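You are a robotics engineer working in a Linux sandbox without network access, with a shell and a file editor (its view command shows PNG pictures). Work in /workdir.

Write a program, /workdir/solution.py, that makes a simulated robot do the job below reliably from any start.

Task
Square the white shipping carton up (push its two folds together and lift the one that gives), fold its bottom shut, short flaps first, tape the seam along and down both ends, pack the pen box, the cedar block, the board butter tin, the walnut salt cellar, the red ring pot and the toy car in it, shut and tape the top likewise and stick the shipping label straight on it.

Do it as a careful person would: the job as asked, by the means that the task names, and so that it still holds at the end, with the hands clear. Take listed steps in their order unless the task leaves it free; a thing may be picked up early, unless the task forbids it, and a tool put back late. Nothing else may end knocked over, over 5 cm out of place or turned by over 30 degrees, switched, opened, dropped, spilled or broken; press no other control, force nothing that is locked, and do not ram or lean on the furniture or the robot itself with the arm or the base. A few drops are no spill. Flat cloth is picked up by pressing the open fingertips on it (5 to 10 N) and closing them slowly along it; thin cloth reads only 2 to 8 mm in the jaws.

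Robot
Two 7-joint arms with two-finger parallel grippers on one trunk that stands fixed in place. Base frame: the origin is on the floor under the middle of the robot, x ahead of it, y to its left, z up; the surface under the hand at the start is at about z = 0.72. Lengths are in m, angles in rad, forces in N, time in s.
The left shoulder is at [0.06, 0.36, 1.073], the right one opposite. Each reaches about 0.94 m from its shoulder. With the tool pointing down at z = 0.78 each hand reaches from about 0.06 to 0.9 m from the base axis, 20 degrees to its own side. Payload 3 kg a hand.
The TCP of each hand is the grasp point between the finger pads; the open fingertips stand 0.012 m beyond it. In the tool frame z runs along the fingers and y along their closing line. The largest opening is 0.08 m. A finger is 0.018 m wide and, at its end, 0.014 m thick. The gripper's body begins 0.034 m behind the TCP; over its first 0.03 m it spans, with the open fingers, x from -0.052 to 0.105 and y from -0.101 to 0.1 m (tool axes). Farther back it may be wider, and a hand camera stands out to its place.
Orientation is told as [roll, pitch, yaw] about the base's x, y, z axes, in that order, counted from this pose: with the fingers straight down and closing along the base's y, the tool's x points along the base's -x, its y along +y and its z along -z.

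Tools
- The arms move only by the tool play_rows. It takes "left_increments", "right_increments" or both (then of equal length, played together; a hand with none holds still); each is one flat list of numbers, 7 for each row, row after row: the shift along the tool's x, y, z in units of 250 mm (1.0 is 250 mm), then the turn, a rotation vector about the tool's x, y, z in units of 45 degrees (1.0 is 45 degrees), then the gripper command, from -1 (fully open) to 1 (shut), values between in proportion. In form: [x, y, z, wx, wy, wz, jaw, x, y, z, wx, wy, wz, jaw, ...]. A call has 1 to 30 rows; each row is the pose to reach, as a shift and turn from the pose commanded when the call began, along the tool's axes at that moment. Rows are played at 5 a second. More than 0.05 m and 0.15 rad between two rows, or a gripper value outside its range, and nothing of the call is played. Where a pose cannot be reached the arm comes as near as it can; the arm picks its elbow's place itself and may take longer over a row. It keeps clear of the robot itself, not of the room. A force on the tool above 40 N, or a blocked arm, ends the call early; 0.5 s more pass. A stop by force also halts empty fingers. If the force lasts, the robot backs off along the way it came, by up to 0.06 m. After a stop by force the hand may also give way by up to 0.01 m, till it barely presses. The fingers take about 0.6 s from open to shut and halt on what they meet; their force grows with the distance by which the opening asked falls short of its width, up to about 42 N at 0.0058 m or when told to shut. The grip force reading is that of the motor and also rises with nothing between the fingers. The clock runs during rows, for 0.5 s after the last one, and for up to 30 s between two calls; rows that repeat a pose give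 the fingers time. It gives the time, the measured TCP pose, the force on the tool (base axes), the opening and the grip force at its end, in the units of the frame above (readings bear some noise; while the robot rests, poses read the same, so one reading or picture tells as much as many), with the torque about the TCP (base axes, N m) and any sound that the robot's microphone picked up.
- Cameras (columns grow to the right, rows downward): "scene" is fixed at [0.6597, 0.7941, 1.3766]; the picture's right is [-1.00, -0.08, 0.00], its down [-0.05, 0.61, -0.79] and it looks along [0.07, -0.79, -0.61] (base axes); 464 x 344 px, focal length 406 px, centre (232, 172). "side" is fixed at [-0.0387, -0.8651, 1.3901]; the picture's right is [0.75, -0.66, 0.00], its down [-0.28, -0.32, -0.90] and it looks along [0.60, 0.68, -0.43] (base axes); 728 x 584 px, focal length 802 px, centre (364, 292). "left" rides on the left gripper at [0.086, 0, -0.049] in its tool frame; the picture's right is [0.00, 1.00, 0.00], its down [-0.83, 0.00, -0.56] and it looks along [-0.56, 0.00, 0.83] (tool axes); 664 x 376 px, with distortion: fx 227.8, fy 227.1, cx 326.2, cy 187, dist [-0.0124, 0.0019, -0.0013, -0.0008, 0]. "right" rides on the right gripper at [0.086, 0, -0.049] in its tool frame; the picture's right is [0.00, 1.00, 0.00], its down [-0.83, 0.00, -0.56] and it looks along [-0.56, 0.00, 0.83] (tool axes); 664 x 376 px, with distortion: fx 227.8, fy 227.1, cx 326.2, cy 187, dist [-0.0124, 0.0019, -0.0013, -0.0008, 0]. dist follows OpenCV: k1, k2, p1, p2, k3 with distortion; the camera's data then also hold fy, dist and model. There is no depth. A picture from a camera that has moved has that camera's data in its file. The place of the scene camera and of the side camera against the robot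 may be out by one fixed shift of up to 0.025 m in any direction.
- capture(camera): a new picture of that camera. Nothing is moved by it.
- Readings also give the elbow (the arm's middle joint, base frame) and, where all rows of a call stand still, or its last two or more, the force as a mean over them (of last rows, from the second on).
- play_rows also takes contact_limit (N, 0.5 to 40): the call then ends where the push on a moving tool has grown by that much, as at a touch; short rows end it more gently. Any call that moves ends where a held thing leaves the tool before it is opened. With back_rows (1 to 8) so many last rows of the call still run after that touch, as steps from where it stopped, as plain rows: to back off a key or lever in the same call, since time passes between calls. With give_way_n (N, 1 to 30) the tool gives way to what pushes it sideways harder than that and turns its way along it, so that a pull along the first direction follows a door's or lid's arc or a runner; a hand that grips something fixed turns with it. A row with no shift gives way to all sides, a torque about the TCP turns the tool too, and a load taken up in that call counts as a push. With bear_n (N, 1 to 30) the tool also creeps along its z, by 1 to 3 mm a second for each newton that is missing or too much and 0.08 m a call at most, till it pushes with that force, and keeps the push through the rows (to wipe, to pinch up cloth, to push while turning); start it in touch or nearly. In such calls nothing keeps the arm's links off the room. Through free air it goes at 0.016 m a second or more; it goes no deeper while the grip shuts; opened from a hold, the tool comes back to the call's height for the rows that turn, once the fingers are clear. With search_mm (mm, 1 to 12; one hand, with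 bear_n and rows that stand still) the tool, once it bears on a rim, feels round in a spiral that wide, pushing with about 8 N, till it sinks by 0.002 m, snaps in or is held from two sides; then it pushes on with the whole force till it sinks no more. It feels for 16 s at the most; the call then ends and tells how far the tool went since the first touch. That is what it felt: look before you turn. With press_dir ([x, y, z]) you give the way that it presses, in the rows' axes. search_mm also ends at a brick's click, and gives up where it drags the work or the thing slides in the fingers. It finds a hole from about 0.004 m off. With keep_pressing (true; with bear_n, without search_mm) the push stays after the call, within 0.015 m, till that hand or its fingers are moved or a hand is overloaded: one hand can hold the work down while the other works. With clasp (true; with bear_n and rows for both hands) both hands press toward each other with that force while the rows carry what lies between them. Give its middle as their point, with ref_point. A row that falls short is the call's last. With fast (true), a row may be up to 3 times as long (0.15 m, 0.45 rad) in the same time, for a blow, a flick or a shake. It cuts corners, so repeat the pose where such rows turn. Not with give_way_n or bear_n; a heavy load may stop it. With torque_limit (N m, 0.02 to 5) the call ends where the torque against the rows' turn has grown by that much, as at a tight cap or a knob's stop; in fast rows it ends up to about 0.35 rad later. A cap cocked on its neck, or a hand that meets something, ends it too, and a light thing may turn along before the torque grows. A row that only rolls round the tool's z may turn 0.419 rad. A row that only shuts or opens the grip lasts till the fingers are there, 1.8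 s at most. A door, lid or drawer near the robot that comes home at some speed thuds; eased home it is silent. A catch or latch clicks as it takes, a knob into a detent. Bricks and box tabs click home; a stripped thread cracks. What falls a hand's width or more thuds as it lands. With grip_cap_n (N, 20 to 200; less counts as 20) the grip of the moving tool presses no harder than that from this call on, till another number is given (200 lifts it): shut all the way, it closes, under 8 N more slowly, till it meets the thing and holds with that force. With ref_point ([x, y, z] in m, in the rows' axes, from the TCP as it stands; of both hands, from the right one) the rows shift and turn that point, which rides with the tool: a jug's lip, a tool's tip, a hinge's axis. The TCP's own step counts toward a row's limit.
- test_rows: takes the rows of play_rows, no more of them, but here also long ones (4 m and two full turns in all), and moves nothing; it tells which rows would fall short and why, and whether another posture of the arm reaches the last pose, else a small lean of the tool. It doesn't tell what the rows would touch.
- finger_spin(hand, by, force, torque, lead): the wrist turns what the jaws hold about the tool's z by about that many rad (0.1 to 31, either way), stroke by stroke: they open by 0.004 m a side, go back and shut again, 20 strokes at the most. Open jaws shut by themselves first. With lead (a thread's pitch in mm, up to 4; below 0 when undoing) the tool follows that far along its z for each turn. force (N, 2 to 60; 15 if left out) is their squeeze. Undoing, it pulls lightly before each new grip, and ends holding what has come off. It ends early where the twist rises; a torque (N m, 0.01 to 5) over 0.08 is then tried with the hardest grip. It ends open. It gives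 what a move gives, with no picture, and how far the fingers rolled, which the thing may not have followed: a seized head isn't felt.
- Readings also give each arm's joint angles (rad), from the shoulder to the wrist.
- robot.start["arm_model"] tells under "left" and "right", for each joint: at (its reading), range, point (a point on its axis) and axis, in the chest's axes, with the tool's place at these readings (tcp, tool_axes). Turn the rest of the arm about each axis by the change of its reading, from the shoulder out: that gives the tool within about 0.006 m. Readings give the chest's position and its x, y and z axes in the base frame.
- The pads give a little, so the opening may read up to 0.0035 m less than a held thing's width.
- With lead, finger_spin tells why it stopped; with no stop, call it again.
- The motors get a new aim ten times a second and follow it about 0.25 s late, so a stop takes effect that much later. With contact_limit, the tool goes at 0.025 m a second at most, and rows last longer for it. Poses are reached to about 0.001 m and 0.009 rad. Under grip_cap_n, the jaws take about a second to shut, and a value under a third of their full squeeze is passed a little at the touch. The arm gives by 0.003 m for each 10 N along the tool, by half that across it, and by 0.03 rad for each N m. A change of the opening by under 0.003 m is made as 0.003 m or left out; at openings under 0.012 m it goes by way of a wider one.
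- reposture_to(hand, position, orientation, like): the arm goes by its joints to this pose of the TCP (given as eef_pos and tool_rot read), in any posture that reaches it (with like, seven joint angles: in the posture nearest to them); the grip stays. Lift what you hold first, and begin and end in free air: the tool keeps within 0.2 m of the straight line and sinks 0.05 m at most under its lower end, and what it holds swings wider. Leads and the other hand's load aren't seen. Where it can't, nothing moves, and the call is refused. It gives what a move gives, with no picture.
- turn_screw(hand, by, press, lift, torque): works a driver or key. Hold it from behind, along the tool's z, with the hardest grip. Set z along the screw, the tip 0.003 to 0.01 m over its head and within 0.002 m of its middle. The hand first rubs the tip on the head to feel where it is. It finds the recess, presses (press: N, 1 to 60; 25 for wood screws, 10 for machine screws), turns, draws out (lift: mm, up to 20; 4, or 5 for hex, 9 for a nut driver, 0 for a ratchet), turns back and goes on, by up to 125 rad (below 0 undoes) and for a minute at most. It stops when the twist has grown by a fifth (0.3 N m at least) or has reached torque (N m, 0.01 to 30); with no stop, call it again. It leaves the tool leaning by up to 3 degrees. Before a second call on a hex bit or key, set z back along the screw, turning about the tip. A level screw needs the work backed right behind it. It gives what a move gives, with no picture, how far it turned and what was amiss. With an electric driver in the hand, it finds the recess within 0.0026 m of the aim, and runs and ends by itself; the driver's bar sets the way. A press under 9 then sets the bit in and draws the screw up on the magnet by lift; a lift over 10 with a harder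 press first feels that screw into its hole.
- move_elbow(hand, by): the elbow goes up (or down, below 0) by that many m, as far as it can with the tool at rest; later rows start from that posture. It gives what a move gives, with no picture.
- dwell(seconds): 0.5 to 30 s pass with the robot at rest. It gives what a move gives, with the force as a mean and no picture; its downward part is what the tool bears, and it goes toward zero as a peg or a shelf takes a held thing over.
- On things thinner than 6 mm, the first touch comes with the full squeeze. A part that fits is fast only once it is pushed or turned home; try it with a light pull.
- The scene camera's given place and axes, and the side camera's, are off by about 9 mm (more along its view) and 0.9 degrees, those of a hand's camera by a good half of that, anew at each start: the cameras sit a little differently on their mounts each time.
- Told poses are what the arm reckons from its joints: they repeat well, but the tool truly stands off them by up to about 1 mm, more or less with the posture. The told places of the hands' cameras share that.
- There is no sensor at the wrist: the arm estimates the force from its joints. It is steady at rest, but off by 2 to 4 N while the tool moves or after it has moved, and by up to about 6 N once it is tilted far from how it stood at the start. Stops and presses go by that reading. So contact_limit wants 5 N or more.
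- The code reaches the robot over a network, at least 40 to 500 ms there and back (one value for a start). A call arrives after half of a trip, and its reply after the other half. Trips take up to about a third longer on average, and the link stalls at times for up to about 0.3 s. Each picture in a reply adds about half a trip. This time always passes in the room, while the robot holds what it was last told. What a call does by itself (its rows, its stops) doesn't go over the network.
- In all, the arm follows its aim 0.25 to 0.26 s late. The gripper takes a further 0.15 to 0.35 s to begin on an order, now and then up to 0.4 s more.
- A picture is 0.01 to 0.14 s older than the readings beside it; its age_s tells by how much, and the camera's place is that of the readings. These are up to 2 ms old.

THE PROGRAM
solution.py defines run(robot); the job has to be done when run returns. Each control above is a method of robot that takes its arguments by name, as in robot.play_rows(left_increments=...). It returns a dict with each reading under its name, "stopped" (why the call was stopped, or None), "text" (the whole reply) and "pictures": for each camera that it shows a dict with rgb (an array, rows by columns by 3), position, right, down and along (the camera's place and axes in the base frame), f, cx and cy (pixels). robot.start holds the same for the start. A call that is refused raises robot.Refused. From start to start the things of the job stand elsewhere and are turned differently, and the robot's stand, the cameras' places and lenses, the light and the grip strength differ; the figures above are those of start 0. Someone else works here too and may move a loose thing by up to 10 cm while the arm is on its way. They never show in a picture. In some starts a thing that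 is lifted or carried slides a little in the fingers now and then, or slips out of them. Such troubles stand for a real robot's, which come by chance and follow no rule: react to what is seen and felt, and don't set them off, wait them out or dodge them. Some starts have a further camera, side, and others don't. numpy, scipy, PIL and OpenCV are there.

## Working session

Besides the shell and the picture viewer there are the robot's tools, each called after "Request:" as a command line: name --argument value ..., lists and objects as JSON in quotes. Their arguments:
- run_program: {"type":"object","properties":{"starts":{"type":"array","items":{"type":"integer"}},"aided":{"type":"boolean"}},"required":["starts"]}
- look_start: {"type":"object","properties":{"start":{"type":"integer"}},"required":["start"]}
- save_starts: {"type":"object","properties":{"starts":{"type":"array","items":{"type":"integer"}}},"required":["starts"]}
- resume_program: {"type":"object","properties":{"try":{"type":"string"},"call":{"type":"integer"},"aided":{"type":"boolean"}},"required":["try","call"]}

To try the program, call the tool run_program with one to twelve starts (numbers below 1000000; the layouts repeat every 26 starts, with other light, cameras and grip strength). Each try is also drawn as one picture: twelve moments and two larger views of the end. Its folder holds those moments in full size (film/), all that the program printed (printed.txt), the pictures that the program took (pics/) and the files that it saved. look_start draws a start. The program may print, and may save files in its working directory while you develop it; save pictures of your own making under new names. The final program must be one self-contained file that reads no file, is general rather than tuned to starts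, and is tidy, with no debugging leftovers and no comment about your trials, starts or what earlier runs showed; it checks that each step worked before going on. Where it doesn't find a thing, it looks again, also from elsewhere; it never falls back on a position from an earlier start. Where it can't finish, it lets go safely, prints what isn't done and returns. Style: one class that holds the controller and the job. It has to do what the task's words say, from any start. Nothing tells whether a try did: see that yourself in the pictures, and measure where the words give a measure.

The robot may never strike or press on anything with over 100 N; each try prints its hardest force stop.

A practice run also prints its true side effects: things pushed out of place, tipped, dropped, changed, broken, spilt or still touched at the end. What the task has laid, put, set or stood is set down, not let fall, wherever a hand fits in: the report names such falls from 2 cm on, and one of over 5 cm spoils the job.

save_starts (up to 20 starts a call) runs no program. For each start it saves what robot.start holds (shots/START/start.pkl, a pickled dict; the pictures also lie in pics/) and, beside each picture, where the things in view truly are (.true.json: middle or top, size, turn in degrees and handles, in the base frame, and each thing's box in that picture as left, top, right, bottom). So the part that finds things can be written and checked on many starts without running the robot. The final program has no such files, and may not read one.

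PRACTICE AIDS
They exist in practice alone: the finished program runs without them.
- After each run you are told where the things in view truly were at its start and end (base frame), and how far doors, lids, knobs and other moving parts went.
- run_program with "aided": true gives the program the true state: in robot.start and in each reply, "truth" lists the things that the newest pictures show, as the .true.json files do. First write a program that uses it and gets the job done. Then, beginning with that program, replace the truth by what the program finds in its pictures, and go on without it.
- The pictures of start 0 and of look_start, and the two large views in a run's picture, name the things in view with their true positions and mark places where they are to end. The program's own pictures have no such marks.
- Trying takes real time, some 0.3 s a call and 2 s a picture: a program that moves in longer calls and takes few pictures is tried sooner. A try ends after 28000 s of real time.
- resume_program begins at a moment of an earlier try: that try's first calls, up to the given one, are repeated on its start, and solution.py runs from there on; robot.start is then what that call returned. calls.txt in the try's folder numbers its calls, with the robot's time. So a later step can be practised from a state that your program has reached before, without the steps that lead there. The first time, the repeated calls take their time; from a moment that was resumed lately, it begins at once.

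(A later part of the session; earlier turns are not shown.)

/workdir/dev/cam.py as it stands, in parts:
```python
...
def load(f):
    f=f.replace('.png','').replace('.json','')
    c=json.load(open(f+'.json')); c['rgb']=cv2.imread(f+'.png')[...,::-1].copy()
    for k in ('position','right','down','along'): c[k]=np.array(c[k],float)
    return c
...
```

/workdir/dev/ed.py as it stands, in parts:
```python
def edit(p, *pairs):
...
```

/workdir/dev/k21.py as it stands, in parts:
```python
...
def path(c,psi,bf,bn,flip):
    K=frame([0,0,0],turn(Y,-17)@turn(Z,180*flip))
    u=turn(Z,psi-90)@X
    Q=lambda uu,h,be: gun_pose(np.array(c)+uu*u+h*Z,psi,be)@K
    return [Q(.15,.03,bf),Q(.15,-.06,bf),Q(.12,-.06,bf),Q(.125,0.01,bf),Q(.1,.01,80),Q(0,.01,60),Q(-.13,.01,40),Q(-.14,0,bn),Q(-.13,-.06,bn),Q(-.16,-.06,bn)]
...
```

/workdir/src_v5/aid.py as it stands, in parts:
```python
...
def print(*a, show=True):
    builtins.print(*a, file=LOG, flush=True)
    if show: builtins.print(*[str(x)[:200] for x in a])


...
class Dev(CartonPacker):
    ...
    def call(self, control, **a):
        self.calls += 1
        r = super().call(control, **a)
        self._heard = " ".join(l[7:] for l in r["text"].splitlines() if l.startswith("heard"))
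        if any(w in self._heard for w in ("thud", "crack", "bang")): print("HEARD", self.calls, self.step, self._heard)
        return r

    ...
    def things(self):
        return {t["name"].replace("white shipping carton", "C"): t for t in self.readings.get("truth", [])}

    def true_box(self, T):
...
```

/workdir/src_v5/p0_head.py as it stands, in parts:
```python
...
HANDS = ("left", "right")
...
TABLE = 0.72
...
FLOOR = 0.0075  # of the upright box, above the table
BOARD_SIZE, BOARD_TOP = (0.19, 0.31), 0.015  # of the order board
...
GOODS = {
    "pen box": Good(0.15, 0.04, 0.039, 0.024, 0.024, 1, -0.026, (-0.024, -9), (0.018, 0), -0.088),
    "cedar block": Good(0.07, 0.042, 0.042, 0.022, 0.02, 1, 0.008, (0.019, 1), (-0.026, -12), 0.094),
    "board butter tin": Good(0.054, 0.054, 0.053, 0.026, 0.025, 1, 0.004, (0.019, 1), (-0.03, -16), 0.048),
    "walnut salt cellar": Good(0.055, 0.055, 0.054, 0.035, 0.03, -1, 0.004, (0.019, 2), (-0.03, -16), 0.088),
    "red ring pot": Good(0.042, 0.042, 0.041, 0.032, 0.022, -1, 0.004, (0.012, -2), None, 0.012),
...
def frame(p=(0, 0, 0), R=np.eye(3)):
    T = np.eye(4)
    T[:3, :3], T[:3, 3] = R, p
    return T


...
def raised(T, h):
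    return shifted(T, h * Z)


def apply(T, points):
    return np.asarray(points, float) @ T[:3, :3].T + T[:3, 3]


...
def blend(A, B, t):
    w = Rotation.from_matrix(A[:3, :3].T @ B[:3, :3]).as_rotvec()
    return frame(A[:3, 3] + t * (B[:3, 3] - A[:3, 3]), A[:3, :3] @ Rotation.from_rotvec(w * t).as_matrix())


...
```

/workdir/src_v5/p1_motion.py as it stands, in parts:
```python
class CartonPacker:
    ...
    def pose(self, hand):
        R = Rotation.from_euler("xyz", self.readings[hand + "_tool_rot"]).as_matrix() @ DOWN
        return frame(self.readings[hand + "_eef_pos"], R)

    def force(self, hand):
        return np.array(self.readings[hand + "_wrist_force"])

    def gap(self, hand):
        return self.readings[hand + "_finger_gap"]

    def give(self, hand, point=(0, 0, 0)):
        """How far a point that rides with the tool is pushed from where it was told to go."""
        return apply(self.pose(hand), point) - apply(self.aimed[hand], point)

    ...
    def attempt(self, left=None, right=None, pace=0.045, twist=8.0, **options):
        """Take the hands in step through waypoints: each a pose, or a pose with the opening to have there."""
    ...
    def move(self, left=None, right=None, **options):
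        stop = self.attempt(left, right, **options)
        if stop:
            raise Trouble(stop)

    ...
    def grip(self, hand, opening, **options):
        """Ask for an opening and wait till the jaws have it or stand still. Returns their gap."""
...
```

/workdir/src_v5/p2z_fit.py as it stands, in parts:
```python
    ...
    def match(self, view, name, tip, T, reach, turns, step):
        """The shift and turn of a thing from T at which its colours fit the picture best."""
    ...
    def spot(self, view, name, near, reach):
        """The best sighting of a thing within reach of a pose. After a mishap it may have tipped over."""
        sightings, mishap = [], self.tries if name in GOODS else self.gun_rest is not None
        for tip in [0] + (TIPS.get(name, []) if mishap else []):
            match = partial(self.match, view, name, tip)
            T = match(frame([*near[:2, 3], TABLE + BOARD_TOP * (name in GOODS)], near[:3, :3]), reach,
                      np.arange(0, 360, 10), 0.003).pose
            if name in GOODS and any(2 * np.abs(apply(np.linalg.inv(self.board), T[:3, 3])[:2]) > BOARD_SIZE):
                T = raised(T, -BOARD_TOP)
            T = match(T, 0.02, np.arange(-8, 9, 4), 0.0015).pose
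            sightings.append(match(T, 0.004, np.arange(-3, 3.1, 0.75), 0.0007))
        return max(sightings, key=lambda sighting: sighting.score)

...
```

```bash
cd /workdir && cat src/p7_job.py; cat dev/push.py; cat dev/ed.py
```

```text
    # ------------------------------------------------------------------ the label

    @staticmethod
    def at_label(edge, back, up, pitch):
        """The right hand behind a label's edge, with one finger above the other."""
        return edge @ frame([-back, 0, up], aim([cos(pitch), 0, -sin(pitch)], -Y))

    def take_label(self):
        """Pinch the label's overhanging edge and draw it off its feeder."""
        self.travel(left=PARKED["left"])
        lookouts = [self.viewpoint([0.93, -0.3, 0.79], azimuth, 50, 0.3) for azimuth in (180, -140)]
        feeder, = self.sight("right", ["shipping label"], [(pose, on_table(0.93, -0.3, -90)) for pose in lookouts]).values()
        feeder = self.home_in("right", "shipping label", feeder,
                              lambda T: self.viewpoint(T[:3, 3] + 0.075 * Z, heading(T) - 90, 50, 0.21))
        edge = feeder @ frame([0, -0.05, 0.08], turn(Z, 90))
        self.reposture("right", self.at_label(edge, 0.08, 0.14, 30), "label")
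        self.travel(right=(self.at_label(edge, 0.035, 0, 30), 0.034))
        self.grip("right", 0.034)
        self.move(right=self.at_label(edge, 0, 0, 30), contact_limit=8)
        self.move(right=(self.at_label(edge, -0.001, 0.006, 30), 0.012))
        self.move(right=[(self.at_label(edge, -0.002, 0.009, 30), 0)] * 3, grip_cap_n=20)
        self.grip("right", 0)
        self.move(right=self.at_label(edge, 0.012, 0.022, 30), pace=0.005)
        self.move(right=[self.at_label(edge, 0.054, 0.053, 30), self.at_label(edge, 0.12, 0.16, 40)], pace=0.012)

    def at_wiper(self, along, across, height, swing=-10, lean=26):
        """The shut left fingertips, leaning so that they slide on the box's top."""
        R = turn(Z, swing) @ turn(X, -lean) @ aim(-Z, Y)
        return self.on_deck([along, LABEL_LINE + across, height + 0.0045] - FINGERTIP * R[:, 2], R)

    def lay_label(self):
        """Lay the label along the left flap; the left hand pins it while the right slips out."""
        edge, pin = self.on_deck([-0.045, LABEL_LINE, 0.002]), partial(self.at_wiper, swing=-32, lean=33)
        self.travel([(pin(0.06, 0.14, 0.15), 0), pin(0.06, 0.1, 0.06)], self.at_label(edge, 0, 0.14, 40), pace=0.025)
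        self.move(right=[self.at_label(edge, -0.008, 0.075, 40), self.at_label(edge, 0, 0.037, 46)], pace=0.005)
        self.move(left=[pin(0.045, 0.02, 0.025), pin(0.042, 0, 0.01)], pace=0.015)
        self.move(left=pin(0.042, 0, -0.002), pace=0.003)
        self.grip("right", 0.016)
        self.move(right=self.at_label(edge, 0.035, 0.04, 48), pace=0.003)
        self.travel(right=self.at_label(edge, 0.1, 0.16, 45))
        self.reset("right")

    def wipe_label(self):
        """The right hand holds the box while the left wipes the label down in three lines."""
        hold = self.on_deck([0, -0.068, 0.0105], turn(X, 40) @ aim(-Z, -Y))
        self.travel(right=[(shifted(hold, 0.08 * Z - 0.08 * self.box[:3, 1]), 0.06), raised(hold, 0.02)])
        self.move(right=hold, pace=0.005)
        for along, across in ((0.042, 0), (0.052, -0.026), (0.052, 0.026)):
            self.move(left=[(raised(self.aimed["left"], 0.014), 0), self.at_wiper(along, across, 0.01)], pace=0.02)
            self.move(left=self.at_wiper(along, across, -0.002), pace=0.004)
            self.move(left=self.at_wiper(-0.052, across, -0.002), pace=0.008)
        self.wiped = True
        self.move(raised(self.aimed["left"], 0.04), raised(hold, 0.04))
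        self.reset(*HANDS)

    def label(self):
        self.take_label()
        self.lay_label()
        self.wipe_label()

    def label_outline(self, p, eye):
        T, t = raised(on_table(*p), self.deck + 0.002), np.linspace(-0.9, 0.9, 14)[:, None]
        inward = np.repeat([X, -X, Y, -Y], len(t), 0)
        along = np.cross(Z, inward)
        points = (np.tile(t, (4, 1)) * along - inward) * [0.057, 0.038, 0]
        return apply(T, points), along @ T[:3, :3].T, inward @ T[:3, :3].T, np.ones(len(points), bool)

    def is_labelled(self):
        """Whether the pictures show the label straight on the box's top, where it covers the tape's edge."""
        p = np.r_[self.on_deck([-0.007, LABEL_LINE, 0])[:2, 3], heading(self.box)]
        p, share = self.refine(self.views, self.label_outline, self.search(self.views, self.label_outline, p, 0.03, 10, 0.003),
                               np.array([0.01, 0.01, 3]))
        return share > 0.6 and abs(p[2] - heading(self.box)) < 6

    # ------------------------------------------------------------------ the job

    def steps(self):
        """The job in its order. Each step has its words, its action and the test of whether it is done."""
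        def folded(flap, angle):
            return self.flaps[flap] > angle

        def shutting(face):
            return [(f"fold the {face}'s first short flap", partial(self.fold_short_flap, 1), partial(folded, (1, 0), 57)),
                    (f"fold the {face}'s other short flap", partial(self.fold_short_flap, -1), partial(folded, (-1, 0), 57)),
                    ("set the box right for taping", partial(self.place_box, WORKPLACE), partial(self.stands_at, WORKPLACE)),
                    (f"fold the {face}'s first long flap", self.fold_right_flap, partial(folded, (0, -1), 30)),
                    (f"fold the {face}'s other long flap", self.fold_left_flap, partial(folded, (0, 1), 30)),
                    (f"tape the {face}", self.tape, self.is_taped),
                    (f"put the tape gun back after the {face}", self.restore_gun, lambda: self.gun_rest is None)]

        return [("push the carton's folds together", self.push_folds, lambda: self.shear > 7),
                ("square the carton up", self.break_creases, lambda: self.shear > 60),
                ("stand it on end", self.stand_up, lambda: self.box is not None),
                *shutting("bottom"),
                ("turn the box over", self.turn_over, lambda: self.deck == UPRIGHT),
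                *[(f"pack the {name}", partial(self.pack, name), partial(self.packed.__contains__, name)) for name in GOODS],
                *shutting("top"),
                ("set the box right for the label", partial(self.place_box, LABEL_PLACE), partial(self.stands_at, LABEL_PLACE)),
                ("stick the label on", self.label, self.is_labelled),
                ("wipe the label down", self.wipe_label, lambda: self.wiped)]

    def achieve(self, what, action, done):
        """Look, act and look again until a step is seen to be done. Returns whether it is."""
        troubled = False
        for self.tries in range(TRIES + 1):
            try:
                if troubled:
                    self.let_go()
                self.views, troubled = self.views or self.find_carton(), False
                if done():
                    return True
                if self.tries < TRIES:
                    self.views = None
                    action()
            except (Trouble, ValueError, cv2.error) as trouble:
                print(f"While trying to {what}: {trouble}")
                self.views, troubled = None, True
        return False

    def run(self):
        steps = self.steps()
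        while steps and self.achieve(*steps[0]):
            steps.pop(0)
        try:
            self.let_go() if steps else self.park(*HANDS)
        except Trouble as trouble:
            print(f"The hands could not be brought clear: {trouble}")
        print("Not done: " + "; ".join(step[0] for step in steps) + "." if steps else "The job is done.")
import glob,re,sys
for f in sorted(sum((glob.glob(f"/workdir/runs/{r}_*/log.txt") for r in sys.argv[1:]),[])):
    L=open(f).read().splitlines(); step=None; out={}; k=0
    for l in L:
        m=re.match(r"== (\d+)",l)
        if m: step=int(m.group(1)); k=0
        if "push_aside" in l:
            n=int(re.search(r"push_aside:(\d+)",l).group(1)); 
            e=re.search(r"e\[(.*?)\] F\[(.*?)\]",l)
            out.setdefault(step,{})[n]=[float(x) for x in e.group(1).split(",")]
    s=f.split("/")[-2]
    for step,d in out.items():
        ks=sorted(d); 
        s+=f" | {step}: "+" ".join(f"{d[k][0]:.0f},{d[k][2]:.0f}" for k in ks[3:5])
    last=[l for l in L if l.startswith("   true") and "car" in l]
    if last: s+=" | "+" ".join(f"{n}{float(x)*1000:.0f}/{float(y)*1000:.0f}" for n,x,y in re.findall(r"(\w+) \[(-?[\d.]+),(-?[\d.]+),[\d.]+\] y",last[0]))
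    print(s)
def edit(p, *pairs):
    p="/workdir/src/"+p; s=open(p).read()
    for a,b in pairs:
        if isinstance(a,tuple):
            i=s.index(a[0]); j=s.index(a[1],i) if a[1] else len(s); s=s[:i]+b+s[j:]
        else:
            assert s.count(a)==1,(p,a,s.count(a)); s=s.replace(a,b)
    open(p,"w").write(s)
```

```bash
cd /workdir && python3 dev/push.py 069 074; grep -n "== 14" -A70 runs/074_start55/log.txt | cut -c1-260 | head -120
```

```text
069_start26 | 11: 0,0 -0,0 | 12: -0,-1 -0,-0 | 13: -1,-0 -1,-0 | 14: 1,1 0,1 | box-74/-4 block93/38 tin47/30 cellar84/-32 pot11/-30 car-26/26
069_start27 | 11: -0,-0 -0,-0 | 12: 0,0 -0,-0 | 13: -0,-1 -0,-0 | 14: -0,-0 -0,0 | box-86/-4 block99/35 tin51/27 cellar85/-31 pot11/-31 car-28/29
069_start28 | 11: -0,0 -0,0 | 12: -0,0 -0,0 | 13: -0,0 -0,0 | 14: 0,0 0,0 | box-85/-3 block99/35 tin44/30 cellar87/-34 pot12/-28 car-27/27
069_start29 | 11: 0,0 1,0 | 12: -0,0 -1,0 | 13: -0,0 -0,0 | 14: -1,-0 -1,0 | box-77/-8 block99/34 tin50/26 cellar88/-30 pot11/-30 car-24/21
069_start30 | 11: -0,-0 0,-0 | 12: 0,-0 0,0 | 13: -0,-0 -0,0 | 14: -0,0 -0,0 | box-83/-7 block98/33 tin42/26 cellar86/-32 pot11/-30 car-27/22
069_start31 | 11: -0,-0 0,-1 | 12: 0,-0 -0,0 | 13: 0,-0 0,-0 | 14: 0,-0 -0,0 | box-76/-7 block99/36 tin47/28 cellar88/-31 pot11/-30 car-26/30
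069_start32 | 11: 0,0 0,0 | 12: 0,-0 0,0 | 13: 0,-0 -0,-0 | 14: 0,-0 0,0 | box-100/-3 block99/30 tin52/23 cellar85/-33 pot9/-32 car-26/27
069_start33 | 11: -1,0 -0,0 | 12: 1,0 0,0 | 13: 0,1 -0,0 | 14: -0,0 -0,0 | box-85/-6 block99/34 tin42/27 cellar84/-29 pot10/-33 car-27/28
069_start34 | 11: -0,-0 -0,-0 | 12: -0,0 0,0 | 13: -0,-1 -0,-1 | 14: -0,-0 0,-0 | box-83/-7 block99/31 tin53/26 cellar85/-33 pot10/-30 car-26/25
069_start36 | 11: -0,-0 0,0 | 12: -0,-0 -0,-0 | 13: 0,-0 0,-0 | 14: 0,0 0,0 | box-81/-6 block99/31 tin39/29 cellar86/-33 pot11/-29 car-28/24
069_start37 | 11: 0,0 0,0 | 12: -0,-0 -0,-0 | 13: 0,1 0,0 | 14: 0,-0 0,-0 | box-87/-6 block97/36 tin50/30 cellar91/-33 pot9/-29 car-29/23
069_start38 | 11: -0,-0 0,-0 | 12: -0,0 -0,0 | 13: -0,0 -0,0 | 14: -0,0 -0,0 | box-86/-7 block99/39 tin51/31 cellar87/-29 pot11/-32 car-27/24
074_start52 | 11: 0,-0 0,-0 | 12: 0,0 0,0 | 13: -0,1 0,1 | 14: 0,0 0,0 | box-84/-7 block98/36 tin44/28 cellar85/-29 pot10/-30 car-27/20
074_start53 | 11: -0,0 -1,0 | 12: 0,-1 0,-0 | 13: -1,-0 -1,-0 | 14: -1,-1 -1,-0 | box-87/-6 block99/35 tin51/25 cellar82/-31 pot8/-31 car-28/26
074_start54 | 11: -0,-0 -0,-0 | 12: -0,0 -0,1 | 13: 0,1 0,1 | 14: 0,0 0,0 | box-87/-3 block98/47 tin48/31 cellar86/-34 pot11/-33 car-27/27
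074_start55 | 11: 0,0 -0,0 | 12: 0,0 0,0 | 13: 1,0 0,0 | 14: -2,10 0,0 | box-71/-8 block95/31 tin49/25 cellar63/-33 pot9/-30 car-25/22
074_start56 | 11: -0,0 -0,0 | 12: 0,-0 0,-0 | 13: 0,1 0,0 | 14: -0,0 -0,0 | box-83/-8 block98/31 tin50/27 cellar86/-32 pot12/-30 car-29/24
074_start57 | 11: 0,1 -0,0 | 12: -0,0 -0,0 | 13: -0,0 -0,0 | 14: -2,12 1,3 | box-89/-2 block97/34 tin50/30 cellar68/-34 pot11/-32 car-28/25
074_start58 | 11: -0,-0 -0,0 | 12: 0,0 0,0 | 13: -0,-0 -0,0 | 14: 0,-0 0,-0 | box-84/-3 block96/40 tin50/31 cellar87/-32 pot12/-28 car-27/32
074_start59 | 11: 0,0 0,0 | 12: -0,0 -0,0 | 13: -0,1 -0,1 | 14: -0,-0 -0,-0 | box-85/-7 block99/33 tin46/27 cellar85/-34 pot10/-31 car-28/25
074_start60 | 11: 1,0 0,0 | 12: -0,0 -1,0 | 13: 0,-1 0,-0 | 14: -0,-0 -0,-0 | box-89/-2 block99/39 tin50/29 cellar89/-33 pot10/-32 car-28/29
074_start61 | 11: 0,0 0,0 | 12: -0,0 -0,0 | 13: -0,-0 -0,-0 | 14: -0,0 0,0 | box-89/-3 block98/46 tin50/31 cellar86/-30 pot10/-31 car-28/28
074_start62 | 11: -0,0 -0,0 | 12: 0,0 0,0 | 13: -0,0 -0,0 | 14: -0,1 -0,1 | box-86/-7 block99/32 tin42/27 cellar85/-31 pot10/-32 car-27/23
074_start63 | 11: 0,1 -0,0 | 12: -0,0 -0,0 | 13: -0,0 -0,-0 | 14: 1,-0 0,-0 | box-82/-7 block99/32 tin40/27 cellar87/-35 pot10/-32 car-25/24
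424:== 14 pack the walnut salt cellar call=398 t=817 real=1104
425-[399 822s] pack:1340 | r [0.52,-0.4,1.06] e[-0.4,-0.2,-0.1] F[1,1,0] g0.0790 
426-[400 824s] sight:744 | l [0.72,0.22,0.98] e[0.4,0.6,0.2] F[1,-1,1] g0.0800 
427-[401 825s] look:382 | l [0.72,0.221,0.98] e[0.1,0.6,-0.3] F[1,-1,1] g0.0800 
428-   spot walnut salt cellar 0.85 [0.7955 0.3955 0.72  ] -90.0 tip0 ([0.795, 0.393, 0.738], -150.0, 0)
429-   spot red ring pot 0.94 [0.749  0.2793 0.735 ] -90.0 tip0 ([0.749, 0.278, 0.752], -98.0, 0)
430-   spot toy car 0.99 [0.668  0.2402 0.735 ] -94.0 tip0 ([0.668, 0.239, 0.752], -94.0, 0)
431-[403 830s] home_in:756 | l [0.796,0.396,0.81] e[0.2,0.1,-0.4] F[0,0,1] g0.0800 
432-[404 831s] look:382 | l [0.796,0.396,0.81] e[0.3,0.2,0.2] F[0,0,1] g0.0800 
433-   spot walnut salt cellar 0.96 [0.7947 0.391  0.72  ] -90.0 tip0 ([0.795, 0.393, 0.738], -150.0, 0)
434-[406 833s] pick:1276 | l [0.795,0.396,0.785] e[0.2,0.5,0.4] F[-1,-1,1] g0.0800 
435-[407 834s] pick:1277 | l [0.795,0.396,0.785] e[0.1,0.5,0.3] F[-1,-1,1] g0.0712 
436-[408 837s] pick:1278 | l [0.795,0.395,0.75] e[0.5,0.4,0.1] F[1,-1,0] g0.0712 
437-[409 840s] pick:1283 | l [0.795,0.395,0.75] e[0.3,0.4,-0.1] F[1,-1,0] g0.0534 
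438-[410 841s] pick:1283 | l [0.795,0.395,0.75] e[0.3,0.4,-0.1] F[1,-1,0] g0.0534 
439-[411 842s] pick:1287 | l [0.795,0.395,0.77] e[0.1,0.2,0.1] F[1,-1,0] g0.0534 
440-[412 844s] pick:1288 | l [0.795,0.395,0.81] e[0.0,0.4,0.0] F[1,-1,-1] g0.0534 
441-[413 849s] set_down:1299 | l [0.657,-0.103,0.933] e[0.2,0.0,0.2] F[1,-1,3] g0.0534 
442-[414 857s] set_down:1300 | l [0.676,-0.106,0.772] e[0.3,0.3,0.1] F[1,-2,-2] g0.0534 
443-[415 858s] set_down:1301 | l [0.675,-0.106,0.758] e[0.1,0.5,0.3] F[1,0,0] g0.0534 
444-[416 859s] set_down:1302 | l [0.675,-0.106,0.758] e[0.0,0.5,0.3] F[1,-1,0] g0.0534 
445-[417 861s] set_down:1306 | l [0.675,-0.106,0.758] e[0.1,0.5,0.2] F[0,-2,1] g0.0634 
446-[418 863s] set_down:1309 | l [0.671,-0.105,0.785] e[0.3,0.2,0.2] F[1,-1,-1] g0.0714 
447-[419 865s] push_aside:1316 | l [0.627,-0.097,0.785] e[0.3,0.1,-0.3] F[1,1,0] g0.0484 
448-[420 866s] push_aside:1317 | l [0.627,-0.097,0.785] e[0.3,0.2,-0.4] F[1,1,0] g0.0233 
449-[421 867s] push_aside:1317 | l [0.627,-0.097,0.785] e[0.3,0.2,-0.3] F[1,1,0] g0.0000 
450-[422 869s] push_aside:1318 | l [0.627,-0.097,0.769] e[0.2,0.3,-0.6] F[1,1,1] g0.0000 
451-[423 872s] push_aside:1319 | l [0.668,-0.106,0.77] e[-2.3,-1.2,10.5] F[-7,0,18] g0.0000 
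452-[424 879s] push_aside:1320 | l [0.674,-0.109,0.782] e[0.0,0.0,0.0] F[-1,-1,-1] g0.0247 
453-   STOP 424 stopped in row 4 (left hand): the force on the tool passed its limit at 58 N (the readings are from after the stop); the commanded pose is now the mea 
454-While trying to pack the walnut salt cellar: stopped in row 4 (left hand): the force on the tool passed its limit at 58 N (the readings are from after the stop); the commanded pose is now the measured one
455-[425 882s] let_go:347 | l [0.675,-0.108,0.812] e[-0.2,0.6,0.2] F[1,-1,0] g0.0349 | r [0.52,-0.4,1.09] e[-0.3,0.0,-0.3] F[2,0,-2] g0.0790 
456-[426 884s] reset:322 | l [0.674,-0.108,1.051] e[-0.3,0.6,1.0] F[2,0,-1] g0.0349 
457-[428 888s] reset:322 | r [0.519,-0.4,1.09] e[-0.6,-0.0,-0.2] F[1,1,-1] g0.0790 
458-[430 890s] rise:313 | l [0.52,0.28,1.06] e[0.3,-0.3,0.4] F[0,-2,1] g0.0349 | r [0.52,-0.4,1.06] e[-0.2,0.5,0.1] F[1,0,1] g0.0790 
459-[431 893s] find_carton:595 | l [0.562,0.082,1.042] e[0.1,-1.2,0.3] F[0,-2,0] g0.0798 | r [0.562,-0.233,1.042] e[-0.5,0.5,0.5] F[1,1,-1] g0.0790 
460-[432 894s] look:382 | l [0.563,0.084,1.042] e[0.7,0.1,0.2] F[0,-1,0] g0.0798 | r [0.562,-0.234,1.042] e[-0.2,-0.0,0.6] F[1,1,-1] g0.0790 
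461-   fit [ 0.6937 -0.0841] [-10.4, 90.3, -0.0, -1.3, 0.8, -0.2] 0.82
462-   true [ 0.695 -0.085] -10 [0.5, -0.5, -0.7, -1.5] box [-0.071,-0.007,0.019] y-76.0 t0; block [0.095,0.029,0.018] y-98.0 t0; tin [0.049,0.024,0.02] y-114.0 t0; cellar [0.051,-0.031,0.026] y-165.0 t0
463-== 15 pack the red ring pot call=434 t=894 real=1199
464-[435 898s] park:317 | l [0.52,0.28,1.06] e[0.4,0.3,-0.2] F[2,0,-1] g0.0798 | r [0.52,-0.4,1.06] e[-0.1,-0.4,0.2] F[1,1,1] g0.0790 
465-[436 901s] drag_box:873 | r [0.678,-0.171,0.968] e[-0.1,-1.3,0.8] F[0,1,0] g0.0398 
466-[437 906s] drag_box:874 | r [0.678,-0.169,0.892] e[-0.1,0.3,0.7] F[1,0,0] g0.0398 
467-[438 910s] drag_box:875 | r [0.678,-0.17,0.892] e[-0.2,-0.1,-0.0] F[1,-1,1] g0.0034 
468-[439 911s] drag_box:875 | r [0.678,-0.17,0.892] e[-0.2,-0.1,-0.0] F[1,-1,2] g0.0034 
469-[440 914s] drag_box:876 | r [0.653,-0.163,0.892] e[-0.1,0.3,0.2] F[2,0,0] g0.0034 
470-[441 916s] drag_box:878 | r [0.654,-0.163,0.892] e[0.1,0.2,0.2] F[2,0,0] g0.0404 
471-[442 917s] rise:313 | l [0.52,0.28,1.06] e[0.1,0.0,0.0] F[1,1,0] g0.0798 | r [0.654,-0.163,1.05] e[0.4,0.1,0.5] F[1,-1,-1] g0.0404 
472-[443 920s] find_carton:595 | l [0.571,0.08,1.041] e[0.1,-0.2,-0.5] F[1,-1,0] g0.0798 | r [0.571,-0.237,1.042] e[0.2,0.0,0.4] F[1,2,-1] g0.0800 
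473-[444 921s] look:382 | l [0.571,0.081,1.041] e[0.1,-0.1,-0.2] F[1,-1,0] g0.0798 | r [0.571,-0.237,1.042] e[0.2,0.1,0.5] F[1,2,0] g0.0800 
474-   fit [ 0.6699 -0.0773] [-11.1, 90.3, 0.1, -0.9, 0.6, -0.2] 0.87
475-   true [ 0.6715 -0.078 ] -11 [0.1, -0.5, -0.7, -1.5] box [-0.07,-0.008,0.019] y-77.0 t0; block [0.095,0.031,0.018] y-99.0 t0; tin [0.049,0.025,0.02] y-115.0 t0; cellar [0.051,-0.031,0.026] y-166.0 t0
476-[447 925s] pack:1340 | r [0.52,-0.4,1.06] e[0.2,-0.3,0.0] F[1,1,0] g0.0800 
477-[448 928s] sight:744 | l [0.62,0.301,1.05] e[-0.5,0.6,0.2] F[0,0,1] g0.0798 
478-[449 929s] look:382 | l [0.62,0.301,1.05] e[-0.4,0.6,0.3] F[0,0,1] g0.0798 
479-   spot order board 0.88 [0.7835 0.2238 0.72  ] 82.5 tip0 ([0.787, 0.223, 0.727], -98.0, 0)
480-[451 931s] sight:744 | l [0.72,0.22,0.98] e[-0.2,-0.4,0.3] F[0,-2,1] g0.0798 
481-[452 932s] look:382 | l [0.72,0.22,0.98] e[-0.4,0.1,-0.2] F[2,-3,0] g0.0798 
482-   spot red ring pot 0.94 [0.749 0.28  0.735] -90.0 tip0 ([0.749, 0.278, 0.752], -98.0, 0)
483-   spot toy car 0.98 [0.668  0.2402 0.735 ] 85.2 tip0 ([0.668, 0.239, 0.752], -94.0, 0)
484-[454 936s] home_in:756 | l [0.749,0.28,0.817] e[-0.0,0.1,0.0] F[0,-1,0] g0.0798 
485-[455 937s] look:382 | l [0.749,0.28,0.817] e[0.0,0.0,0.2] F[0,-1,0] g0.0798 
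486-   spot red ring pot 0.97 [0.7498 0.277  0.735 ] -45.0 tip0 ([0.749, 0.278, 0.752], -98.0, 0)
487-[457 939s] pick:1276 | l [0.747,0.28,0.793] e[-0.1,-0.3,0.9] F[1,1,0] g0.0798 
488-[458 942s] pick:1277 | l [0.747,0.28,0.792] e[-0.3,-0.2,0.4] F[1,1,0] g0.0574 
489-[459 944s] pick:1278 | l [0.747,0.279,0.757] e[0.0,-0.5,-0.3] F[0,0,-1] g0.0574 
490-[460 946s] pick:1283 | l [0.747,0.279,0.757] e[0.0,-0.5,-0.1] F[0,0,0] g0.0407 
491-[461 947s] pick:1283 | l [0.747,0.279,0.757] e[0.1,-0.6,-0.1] F[0,1,-1] g0.0407 
492-[462 949s] pick:1287 | l [0.747,0.28,0.777] e[0.3,0.1,0.0] F[0,1,0] g0.0407 
493-[463 950s] pick:1288 | l [0.747,0.28,0.817] e[0.2,0.3,-0.3] F[0,1,-1] g0.0407 
494-[464 955s] set_down:1299 | l [0.664,-0.104,0.933] e[-0.3,-0.6,0.1] F[0,-1,0] g0.0407 
```

```bash
cd /workdir && cat src/aid.py build.py; grep -n "push_aside" runs/074_start57/log.txt | tail -8 | cut -c1-200; ls exp
```

```text
import pickle, base64, time, builtins, traceback
LOG = open("log.txt", "w")


def print(*a, show=True):
    builtins.print(*a, file=LOG, flush=True)
    if show: builtins.print(*[str(x)[:200] for x in a])


def log(*a):
    print(*a, show=False)


class Dev(CartonPacker):
    calls = 0
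    step = ""

    def call(self, control, **a):
        self.calls += 1
        r = super().call(control, **a)
        self._heard = " ".join(l[7:] for l in r["text"].splitlines() if l.startswith("heard"))
        if any(w in self._heard for w in ("thud", "crack", "bang")): print("HEARD", self.calls, self.step, self._heard)
        return r

    def where(self):
        return [f"{f.name}:{f.lineno}" for f in traceback.extract_stack() if f.name in CartonPacker.__dict__ and f.name not in ("attempt", "move", "travel", "play", "where", "run", "achieve", "grip", "roll", "move_clasped")]

    def play(self, rows, **o):
        self._heard = ""
        stop = super().play(rows, **o)
        s = f"[{self.calls} {self.readings['time_s']:.0f}s] {(self.where() or ['?'])[-1]}"
        B = self.box if self.box is not None else on_table(0, 0, 0)
        for h in rows:
            P, e = self.pose(h), self.give(h) @ B[:3, :3] * 1000
            s += f" | {h[0]} {np.round(P[:3,3],3).tolist()} e{e.round(1).tolist()} F{np.round(self.force(h) @ B[:3, :3]).astype(int).tolist()} g{self.gap(h):.4f}"
            if h == "right" and self.unload == self.return_gun:
                r = (np.linalg.inv(self.on_deck([0, 0, 0])) @ self.aimed[h] @ self.roller)[:3, 3]
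                s += f" G{self.readings['right_grip_force']:.0f} roller{r[::2].round(4).tolist()} give{(self.give(h, self.roller[:3, 3]) @ B[:3, :3] * 1000).round(1).tolist()}"
        log(s.replace(", ", ","), self._heard)
        if stop:
            log("   STOP", self.calls, stop[:150], {h: self.readings[h + "_joint angles"] for h in rows} if "short" in stop else "")
        if HOOK: exec(HOOK, {**globals(), "self": self, "where": self.where(), "rows": rows})
        return stop

    def things(self):
        return {t["name"].replace("white shipping carton", "C"): t for t in self.readings.get("truth", [])}

    def true_box(self, T):
        t = T["C"]; yaw = heading(self.box) + wrap(t["yaw"] - heading(self.box), 180)
        c = np.array(t["centre"]); v = turn(Z, yaw) @ Y
        if "C back wall" in T: m = (c + T["C back wall"]["centre"]) / 2
        else: m = c + v * 0.087 * np.sign(v @ (self.box[:3, 3] - c))
        box = on_table(m[0], m[1], yaw); flaps = {k: 0.0 for k in FLAPS}
        for n, f in T.items():
            if "flap" in n and f["pivot"][2] > TABLE + self.deck - 0.02:
                p = apply(np.linalg.inv(box), f["pivot"])
                flaps[(int(np.sign(p[0])), 0) if abs(p[0]) > abs(p[1]) else (0, int(np.sign(p[1])))] = f["now"]
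        return box, flaps

    def capture(self, hand):
        reply = self.call("capture", camera=hand)
        r = self.make_view(hand, reply["pictures"][hand])
        pickle.dump(dict(view=SimpleNamespace(**{**r.__dict__, "tones": None, "clear": None}), truth=reply.get("truth"), step=self.step, call=self.calls, where=self.where(),
                         state={k: getattr(self, k, None) for k in ("box", "deck", "flaps", "tube", "shear", "strips")},
                         tool={h: self.pose(h) for h in HANDS}), open(f"view_{self.calls:03d}_{hand}.pkl", "wb"))
        self._seen = {**getattr(self, "_seen", {}), **self.things()}
        return r

    def look(self, *hands):
        self._seen = {}
        return super().look(*hands)

    def spot(self, view, name, *a):
        found = score, T, tip = super().spot(view, name, *a)
        t = self._seen.get("red tape gun" if name == "tape gun" else name)
        log("   spot", name, round(float(score), 2), T[:3, 3].round(4), round(heading(T), 1), f'tip{tip}', t and (t["centre"], t["yaw"], t.get("tilt")))
        return found

    def refine(self, views, outline, p, slack, reaches=(4, 3, 2, 2)):
        q, share = super().refine(views, outline, p, slack, reaches)
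        if len(reaches) == 4 and self.tube is not None: log("   fit", q[:2].round(4), q[2:].round(1).tolist(), round(float(share), 2))
        return q, share

    def coverage(self, view, colour, points):
        c = super().coverage(view, colour, points)
        if colour == "tape": log("   tape", view.hand, c.round(1).tolist() if False else " ".join(f"{x:.1f}" for x in c))
        return c

    def see_box(self, views):
        super().see_box(views)
        if "C" in self._seen:
            box, flaps = self.true_box(self._seen)
            goods = [f"{n.split()[-1]} {apply(np.linalg.inv(box), t['centre']).round(3).tolist()} y{t.get('yaw')} t{t.get('tilt')}" for n, t in self._seen.items() if n in self.packed]
            log("   true", box[:2, 3].round(4), round(heading(box)), [flaps[f] for f in FLAPS], "; ".join(goods).replace(", ", ","))

    def save(self, name):
        state = {k: v for k, v in self.__dict__.items() if k not in ("robot", "readings", "views", "unload") and not k.startswith("_")}
        pickle.dump({**state, "calls": self.calls}, open(f"state_{name}.pkl", "wb"))

    def steps(self):
        steps = super().steps()
        self._names = [s[0] for s in steps]
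        return steps[FIRST or 0:None if LAST is None else LAST + 1]

    def achieve(self, what, action, done):
        k = self._names.index(what); self.step = what
        self.save(k)
        log(f"== {k} {what} call={self.calls} t={self.readings['time_s']:.0f} real={time.time()-T0:.0f}")
        ok = super().achieve(what, action, done)
        if self.tries > 1: print(f"-- {k} {what}: {self.tries} tries, call {self.calls}")
        self.save(k + 1)
        return ok


def run(robot):
    global T0
    T0 = time.time()
    job = Dev(robot)
    if STATE:
        job.__dict__.update(pickle.loads(base64.b64decode(STATE)))
    exec(CODE, {**globals(), 'job': job, 'self': job})
    if not ONLY: job.run()
    print(f"== end call={job.calls} t={job.readings['time_s']:.0f} real={time.time()-T0:.0f}")
#!/usr/bin/env python3
"""build.py [--final] [-r RUN[:START] FIRST] [-l LAST] [-c CODE | -x FILE] [-k HOOKFILE]   (steps by number)"""
import sys, glob, base64, pickle
a = sys.argv[1:]
src = "".join(open(f).read() for f in sorted(glob.glob("/workdir/src/p[0-8]*.py")))
if "--final" in a:
    src += open("/workdir/src/p9_run.py").read()
else:
    state = first = last = None
    if "-r" in a:
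        run, first = a[a.index("-r") + 1:a.index("-r") + 3]; first = int(first)
        d = glob.glob(f"/workdir/runs/{int(run.split(':')[0]):03d}_start" + (run.split(':')[1] if ':' in run else '*'))[0]
        raw = open(f"{d}/state_{a[a.index('-s') + 1] if '-s' in a else first}.pkl", "rb").read(); state = base64.b64encode(raw).decode()
        print("resume", d.split("/")[-1], "call", pickle.loads(raw)["calls"])
    if "-l" in a: last = int(a[a.index("-l") + 1])
    hook = open(a[a.index("-k") + 1]).read() if "-k" in a else ""
    src += open("/workdir/src/aid.py").read() + f"\nSTATE, FIRST, LAST, HOOK = {state!r}, {first!r}, {last!r}, {hook!r}\n"
    code = a[a.index('-c') + 1] if '-c' in a else open(a[a.index('-x') + 1]).read() if '-x' in a else ''
    src += f"CODE, ONLY = {code!r}, {'-x' in a}\n"
compile(src, "solution.py", "exec")
open("/workdir/solution.py", "w").write(src)
459:[429 934s] push_aside:1321 | l [0.671,-0.057,0.755] e[0.2,0.4,-0.2] F[-2,0,0] g0.0101 
489:[456 996s] push_aside:1316 | l [0.63,-0.104,0.785] e[-0.1,-0.3,-0.1] F[-1,0,-1] g0.0515 
490:[457 998s] push_aside:1317 | l [0.63,-0.104,0.785] e[-0.1,-0.3,-0.1] F[-1,0,-1] g0.0234 
491:[458 999s] push_aside:1317 | l [0.63,-0.104,0.785] e[-0.1,-0.3,-0.1] F[-1,0,-1] g0.0000 
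492:[459 1000s] push_aside:1318 | l [0.63,-0.104,0.77] e[-0.3,-0.3,0.1] F[-1,1,-1] g0.0000 
493:[460 1004s] push_aside:1319 | l [0.671,-0.114,0.771] e[-2.1,-1.2,11.6] F[-10,1,19] g0.0000 
494:[461 1007s] push_aside:1320 | l [0.674,-0.113,0.762] e[0.9,-0.1,2.7] F[0,0,5] g0.0571 
495:[462 1008s] push_aside:1321 | l [0.659,-0.11,0.763] e[-0.8,0.3,-0.2] F[-1,-1,0] g0.0409 
drop.py
flip.py
t1.py
t2.py
t3.py
t4.py
t5.py
```

```bash
cd /workdir && python3 - <<'E'
import sys; sys.path.insert(0,'dev')
from ed import edit
edit("p2z_fit.py",
('''        sightings, mishap = [], self.tries if name in GOODS else self.gun_rest is not None
''','''        sightings, mishap = [], self.tries if name in GOODS else self.gun_rest is not None
        turns = np.arange(-80, 90, 10) if name == "shipping label" else np.arange(0, 360, 10)  # a feeder faces the robot
'''),
('''            T = match(frame([*near[:2, 3], TABLE + BOARD_TOP * (name in GOODS)], near[:3, :3]), reach,
                      np.arange(0, 360, 10), 0.003).pose
''','''            T = match(frame([*near[:2, 3], TABLE + BOARD_TOP * (name in GOODS)], near[:3, :3]), reach, turns, 0.003).pose
'''))
E
python3 - <<'E'
import json,glob
ys=[]
for s in range(26):
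    for f in glob.glob(f"/workdir/shots/{s}/pics/*.true.json")+glob.glob(f"/workdir/shots/{s}/*.true.json"):
        d=json.load(open(f)); d=d if isinstance(d,list) else d.get("things",d)
        for t in d:
            if "label" in t["name"]: ys.append((s,t["name"],t.get("yaw"))); 
print(sorted(set(ys)))
E
cat > exp/push.py <<'E'
self.aimed = {h: self.pose(h) for h in HANDS}; self.opening["left"] = 0
name = "walnut salt cellar"; good, at = GOODS[name], partial(self.in_box, -1)
def tell(self=self):
    r = self.call("capture", camera="left"); T = self.things(); t = T.get("walnut salt cellar")
    B = np.linalg.inv(self.box)
    print(self.calls, "tcp", (apply(B, self.pose("left")[:3, 3]) - [0, 0, FLOOR]).round(4), "e", (self.give("left") @ self.box[:3, :3] * 1000).round(1), "F", (self.force("left") @ self.box[:3, :3]).round(0),
          "M", (np.array(self.readings["left_wrist_torque"]) @ self.box[:3, :3]).round(2), t and (apply(B, t["centre"]).round(4), t.get("tilt"), t.get("size")))
tell()
A, Bp = at(good.height + 0.007, *good.behind), at(0.032, -0.008, -4)
self.move(left=A, contact_limit=8); tell()
for k in (0.3, 0.5, 0.65, 0.8, 1):
    self.attempt(left=blend(A, Bp, k), pace=0.004, twist=3); tell()
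for k in (0.33, 0.66, 1):
    self.attempt(left=blend(Bp, at(0.032, 0.014, -2), k), pace=0.004, twist=3); tell()
E
python3 build.py -r 74:55 14 -x exp/push.py
```

```text
[(0, 'shipping label', -91.0), (1, 'shipping label', -102.0), (2, 'shipping label', -88.0), (3, 'shipping label', -85.0), (4, 'shipping label', -86.0), (5, 'shipping label', -111.0), (6, 'shipping label', -89.0), (7, 'shipping label', -87.0), (8, 'shipping label', -87.0), (9, 'shipping label', -90.0), (10, 'shipping label', -90.0), (11, 'shipping label', -90.0), (12, 'shipping label', -90.0), (13, 'shipping label', -90.0), (14, 'shipping label', -90.0), (15, 'shipping label', -90.0), (16, 'shipping label', -90.0), (17, 'shipping label', -90.0), (18, 'shipping label', -90.0), (19, 'shipping label', -90.0), (20, 'shipping label', -90.0), (21, 'shipping label', -90.0), (22, 'shipping label', -90.0), (23, 'shipping label', -90.0), (24, 'shipping label', -90.0), (25, 'shipping label', -90.0)]
resume 074_start55 call 398
```

Request:
resume_program --try "074_start55" --call 421 --aided true

```text
start 55: the program ran to its end; ended at 883 s after 19 calls; force stops 0; side effects: wj cellar is still touched; wj carton right is still touched; wj carton right top is still touched; picture: runs/075_start55/film.png
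truly, at the start (base frame, m): white shipping carton middle [0.686, -0.066, 0.722], turned -79.0 degrees; pen box middle [0.908, 0.206, 0.747], turned -97.0 degrees; white shipping carton inside top [0.642, -0.074, 0.808], turned -79.0 degrees; cedar block middle [0.736, 0.185, 0.746], turned -101.0 degrees; board butter tin middle [0.833, 0.265, 0.748], turned -98.0 degrees; walnut salt cellar middle [0.82, 0.172, 0.753], turned -98.0 degrees; red ring pot middle [0.749, 0.278, 0.752], turned -98.0 degrees; toy car middle [0.668, 0.239, 0.752], turned -94.0 degrees; shipping label middle [0.952, -0.303, 0.795], turned -85.0 degrees; white shipping carton back bottom flap middle [0.625, -0.25, 0.732], turned to 0.0 degrees (shut 90.0, open 0.0); order board middle [0.787, 0.223, 0.727], turned -98.0 degrees; white shipping carton back wall middle [0.717, -0.233, 0.732], turned to 178.0 degrees (shut 90.0, open 0.0); white shipping carton right bottom flap middle [0.635, -0.284, 0.725], turned to -0.0 degrees (shut 90.0, open 0.0); white shipping carton right wall middle [0.724, -0.267, 0.725], turned to 2.0 degrees (shut 90.0, open 0.0); white shipping carton back top flap middle [0.81, -0.215, 0.732], turned to 0.0 degrees (shut 90.0, open 0.0); white shipping carton right top flap middle [0.812, -0.251, 0.725], turned to -0.0 degrees (shut 90.0, open 0.0)
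truly, at the end (base frame, m): white shipping carton middle [0.68, -0.171, 0.772], turned 170.0 degrees; pen box middle [0.624, -0.08, 0.739], turned -76.0 degrees; white shipping carton inside top [0.695, -0.086, 0.728], turned 170.0 degrees; cedar block middle [0.794, -0.073, 0.738], turned -99.0 degrees; board butter tin middle [0.747, -0.07, 0.74], turned -114.0 degrees; walnut salt cellar middle [0.703, -0.117, 0.746], turned -162.0 degrees; red ring pot middle [0.749, 0.278, 0.752], turned -98.0 degrees; toy car middle [0.668, 0.239, 0.752], turned -94.0 degrees; shipping label middle [0.952, -0.303, 0.795], turned -85.0 degrees; white shipping carton front bottom flap middle [0.687, -0.129, 0.722], turned to 90.1 degrees (shut 90.0, open 0.0); white shipping carton right bottom flap middle [0.618, -0.071, 0.725], turned to 89.8 degrees (shut 90.0, open 0.0); white shipping carton back bottom flap middle [0.703, -0.043, 0.722], turned to 90.1 degrees (shut 90.0, open 0.0); white shipping carton right wall middle [0.575, -0.063, 0.772], turned to 89.9 degrees (shut 90.0, open 0.0); white shipping carton left bottom flap middle [0.773, -0.1, 0.725], turned to 89.7 degrees (shut 90.0, open 0.0); white shipping carton back wall middle [0.711, 0.0, 0.772], turned to 90.1 degrees (shut 90.0, open 0.0); white shipping carton front top flap middle [0.68, -0.171, 0.866], turned to 0.5 degrees (shut 90.0, open 0.0)
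truly, parts that move: white shipping carton back bottom flap turns from 90 (shut) to 0 (open) degrees: 0 at the start, -0.3 to 90.3 on the way, 90.1 at the end; white shipping carton back wall turns from 90 (shut) to 0 (open) degrees: 178 at the start, 45 to 178 on the way, 90.1 at the end; white shipping carton right bottom flap turns from 90 (shut) to 0 (open) degrees: -0 at the start, -0.2 to 123.3 on the way, 89.8 at the end; white shipping carton right wall turns from 90 (shut) to 0 (open) degrees: 2 at the start, 2 to 135 on the way, 89.9 at the end; white shipping carton back top flap turns from 90 (shut) to 0 (open) degrees: 0 at the start, 0 to 1.3 on the way, 1.3 at the end; white shipping carton right top flap turns from 90 (shut) to 0 (open) degrees: -0 at the start, -0 to -0 on the way, 0 at the end; white shipping carton left wall turns from 90 (shut) to 0 (open) degrees: 2 at the start, 2 to 90.7 on the way, 89.9 at the end; white shipping carton left bottom flap turns from 90 (shut) to 0 (open) degrees: 0 at the start, 0 to 122.9 on the way, 89.7 at the end
399 tcp [-0.0297 -0.0277  0.0577] e [0. 0. 0.] F [1. 1. 0.] M [ 0.23  0.12 -0.08] (array([ 0.0102, -0.0306,  0.022 ]), 0, [0.055, 0.055, 0.037])
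401 tcp [-0.0303 -0.0285  0.0427] e [-0.3 -0.5  0.7] F [ 1. -0. -0.] M [ 0.13 -0.03 -0.08] (array([ 0.0102, -0.0306,  0.022 ]), 0, [0.055, 0.055, 0.037])
403 tcp [-0.0242 -0.0279  0.0399] e [-0.8  0.1  0.9] F [-1.  0.  0.] M [-0.01  0.04 -0.01] (array([ 0.0133, -0.031 ,  0.022 ]), 0, [0.055, 0.055, 0.037])
405 tcp [-0.0198 -0.0277  0.0373] e [-0.8  0.3  0.3] F [ 2. -0. -0.] M [0.08 0.2  0.03] (array([ 0.0194, -0.0309,  0.022 ]), 0, [0.055, 0.055, 0.037])
407 tcp [-0.0164 -0.0283  0.0382] e [-0.7 -0.3  2.7] F [-1.  0.  4.] M [ 0.12  0.43 -0.09] (array([ 0.0215, -0.0316,  0.023 ]), 1, [0.055, 0.055, 0.037])
409 tcp [-0.0129 -0.0287  0.0393] e [-0.5 -0.8  5.3] F [-2.  0.  7.] M [0.03 0.77 0.05] (array([ 0.0248, -0.033 ,  0.023 ]), 3, [0.055, 0.055, 0.037])
411 tcp [-0.0103 -0.0293  0.0397] e [-2.3 -1.3  7.7] F [-8.  0. 14.] M [-0.01  1.19  0.02] (array([ 0.026 , -0.0338,  0.024 ]), 4, [0.055, 0.055, 0.037])
413 tcp [-0.0023 -0.0291  0.0403] e [-1.6 -1.2  8.3] F [-5. -1. 14.] M [-0.01  1.27  0.02] (array([ 0.0342, -0.0343,  0.025 ]), 5, [0.055, 0.055, 0.037])
415 tcp [ 0.0048 -0.0293  0.0411] e [-1.7 -1.4  9.1] F [-6. -1. 15.] M [-0.    1.19 -0.1 ] (array([ 0.0413, -0.034 ,  0.025 ]), 6, [0.055, 0.055, 0.037])
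417 tcp [ 0.0116 -0.0294  0.0423] e [-2.4 -1.5 10.3] F [-7.  0. 18.] M [ 0.07  1.41 -0.07] (array([ 0.0484, -0.0338,  0.026 ]), 7, [0.055, 0.055, 0.037])
== end call=417 t=882 real=34
```

```bash
cd /workdir && cat > exp/push2.py <<'E'
self.aimed = {h: self.pose(h) for h in HANDS}; self.opening["left"] = 0
name = "walnut salt cellar"; good, at = GOODS[name], partial(self.in_box, -1)
def tell(w, self=self):
    r = self.call("capture", camera="left"); T = self.things(); t = T.get("walnut salt cellar")
    B = np.linalg.inv(self.box)
    print(w, "tcp", (apply(B, self.pose("left")[:3, 3]) - [0, 0, FLOOR]).round(4), "g", self.gap("left"), "F", (self.force("left") @ self.box[:3, :3]).round(0),
          t and (apply(B, t["centre"]).round(4), t.get("tilt")), "C" in T and apply(B, self.true_box(T)[0][:3, 3]).round(4))
tell("held")
self.grip("left", 0.063); tell("open")
self.move(left=[(raised(self.aimed["left"], 0.003), 0.071), at(good.height + 0.022, 0.014)], pace=0.008, twist=4); tell("up")
self.move(left=(at(good.height + 0.023, *good.behind), 0), pace=0.012, twist=6); tell("behind")
self.grip("left", 0); tell("shut")
E
python3 build.py -r 74:55 14 -x exp/push2.py
```

```text
resume 074_start55 call 398
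```

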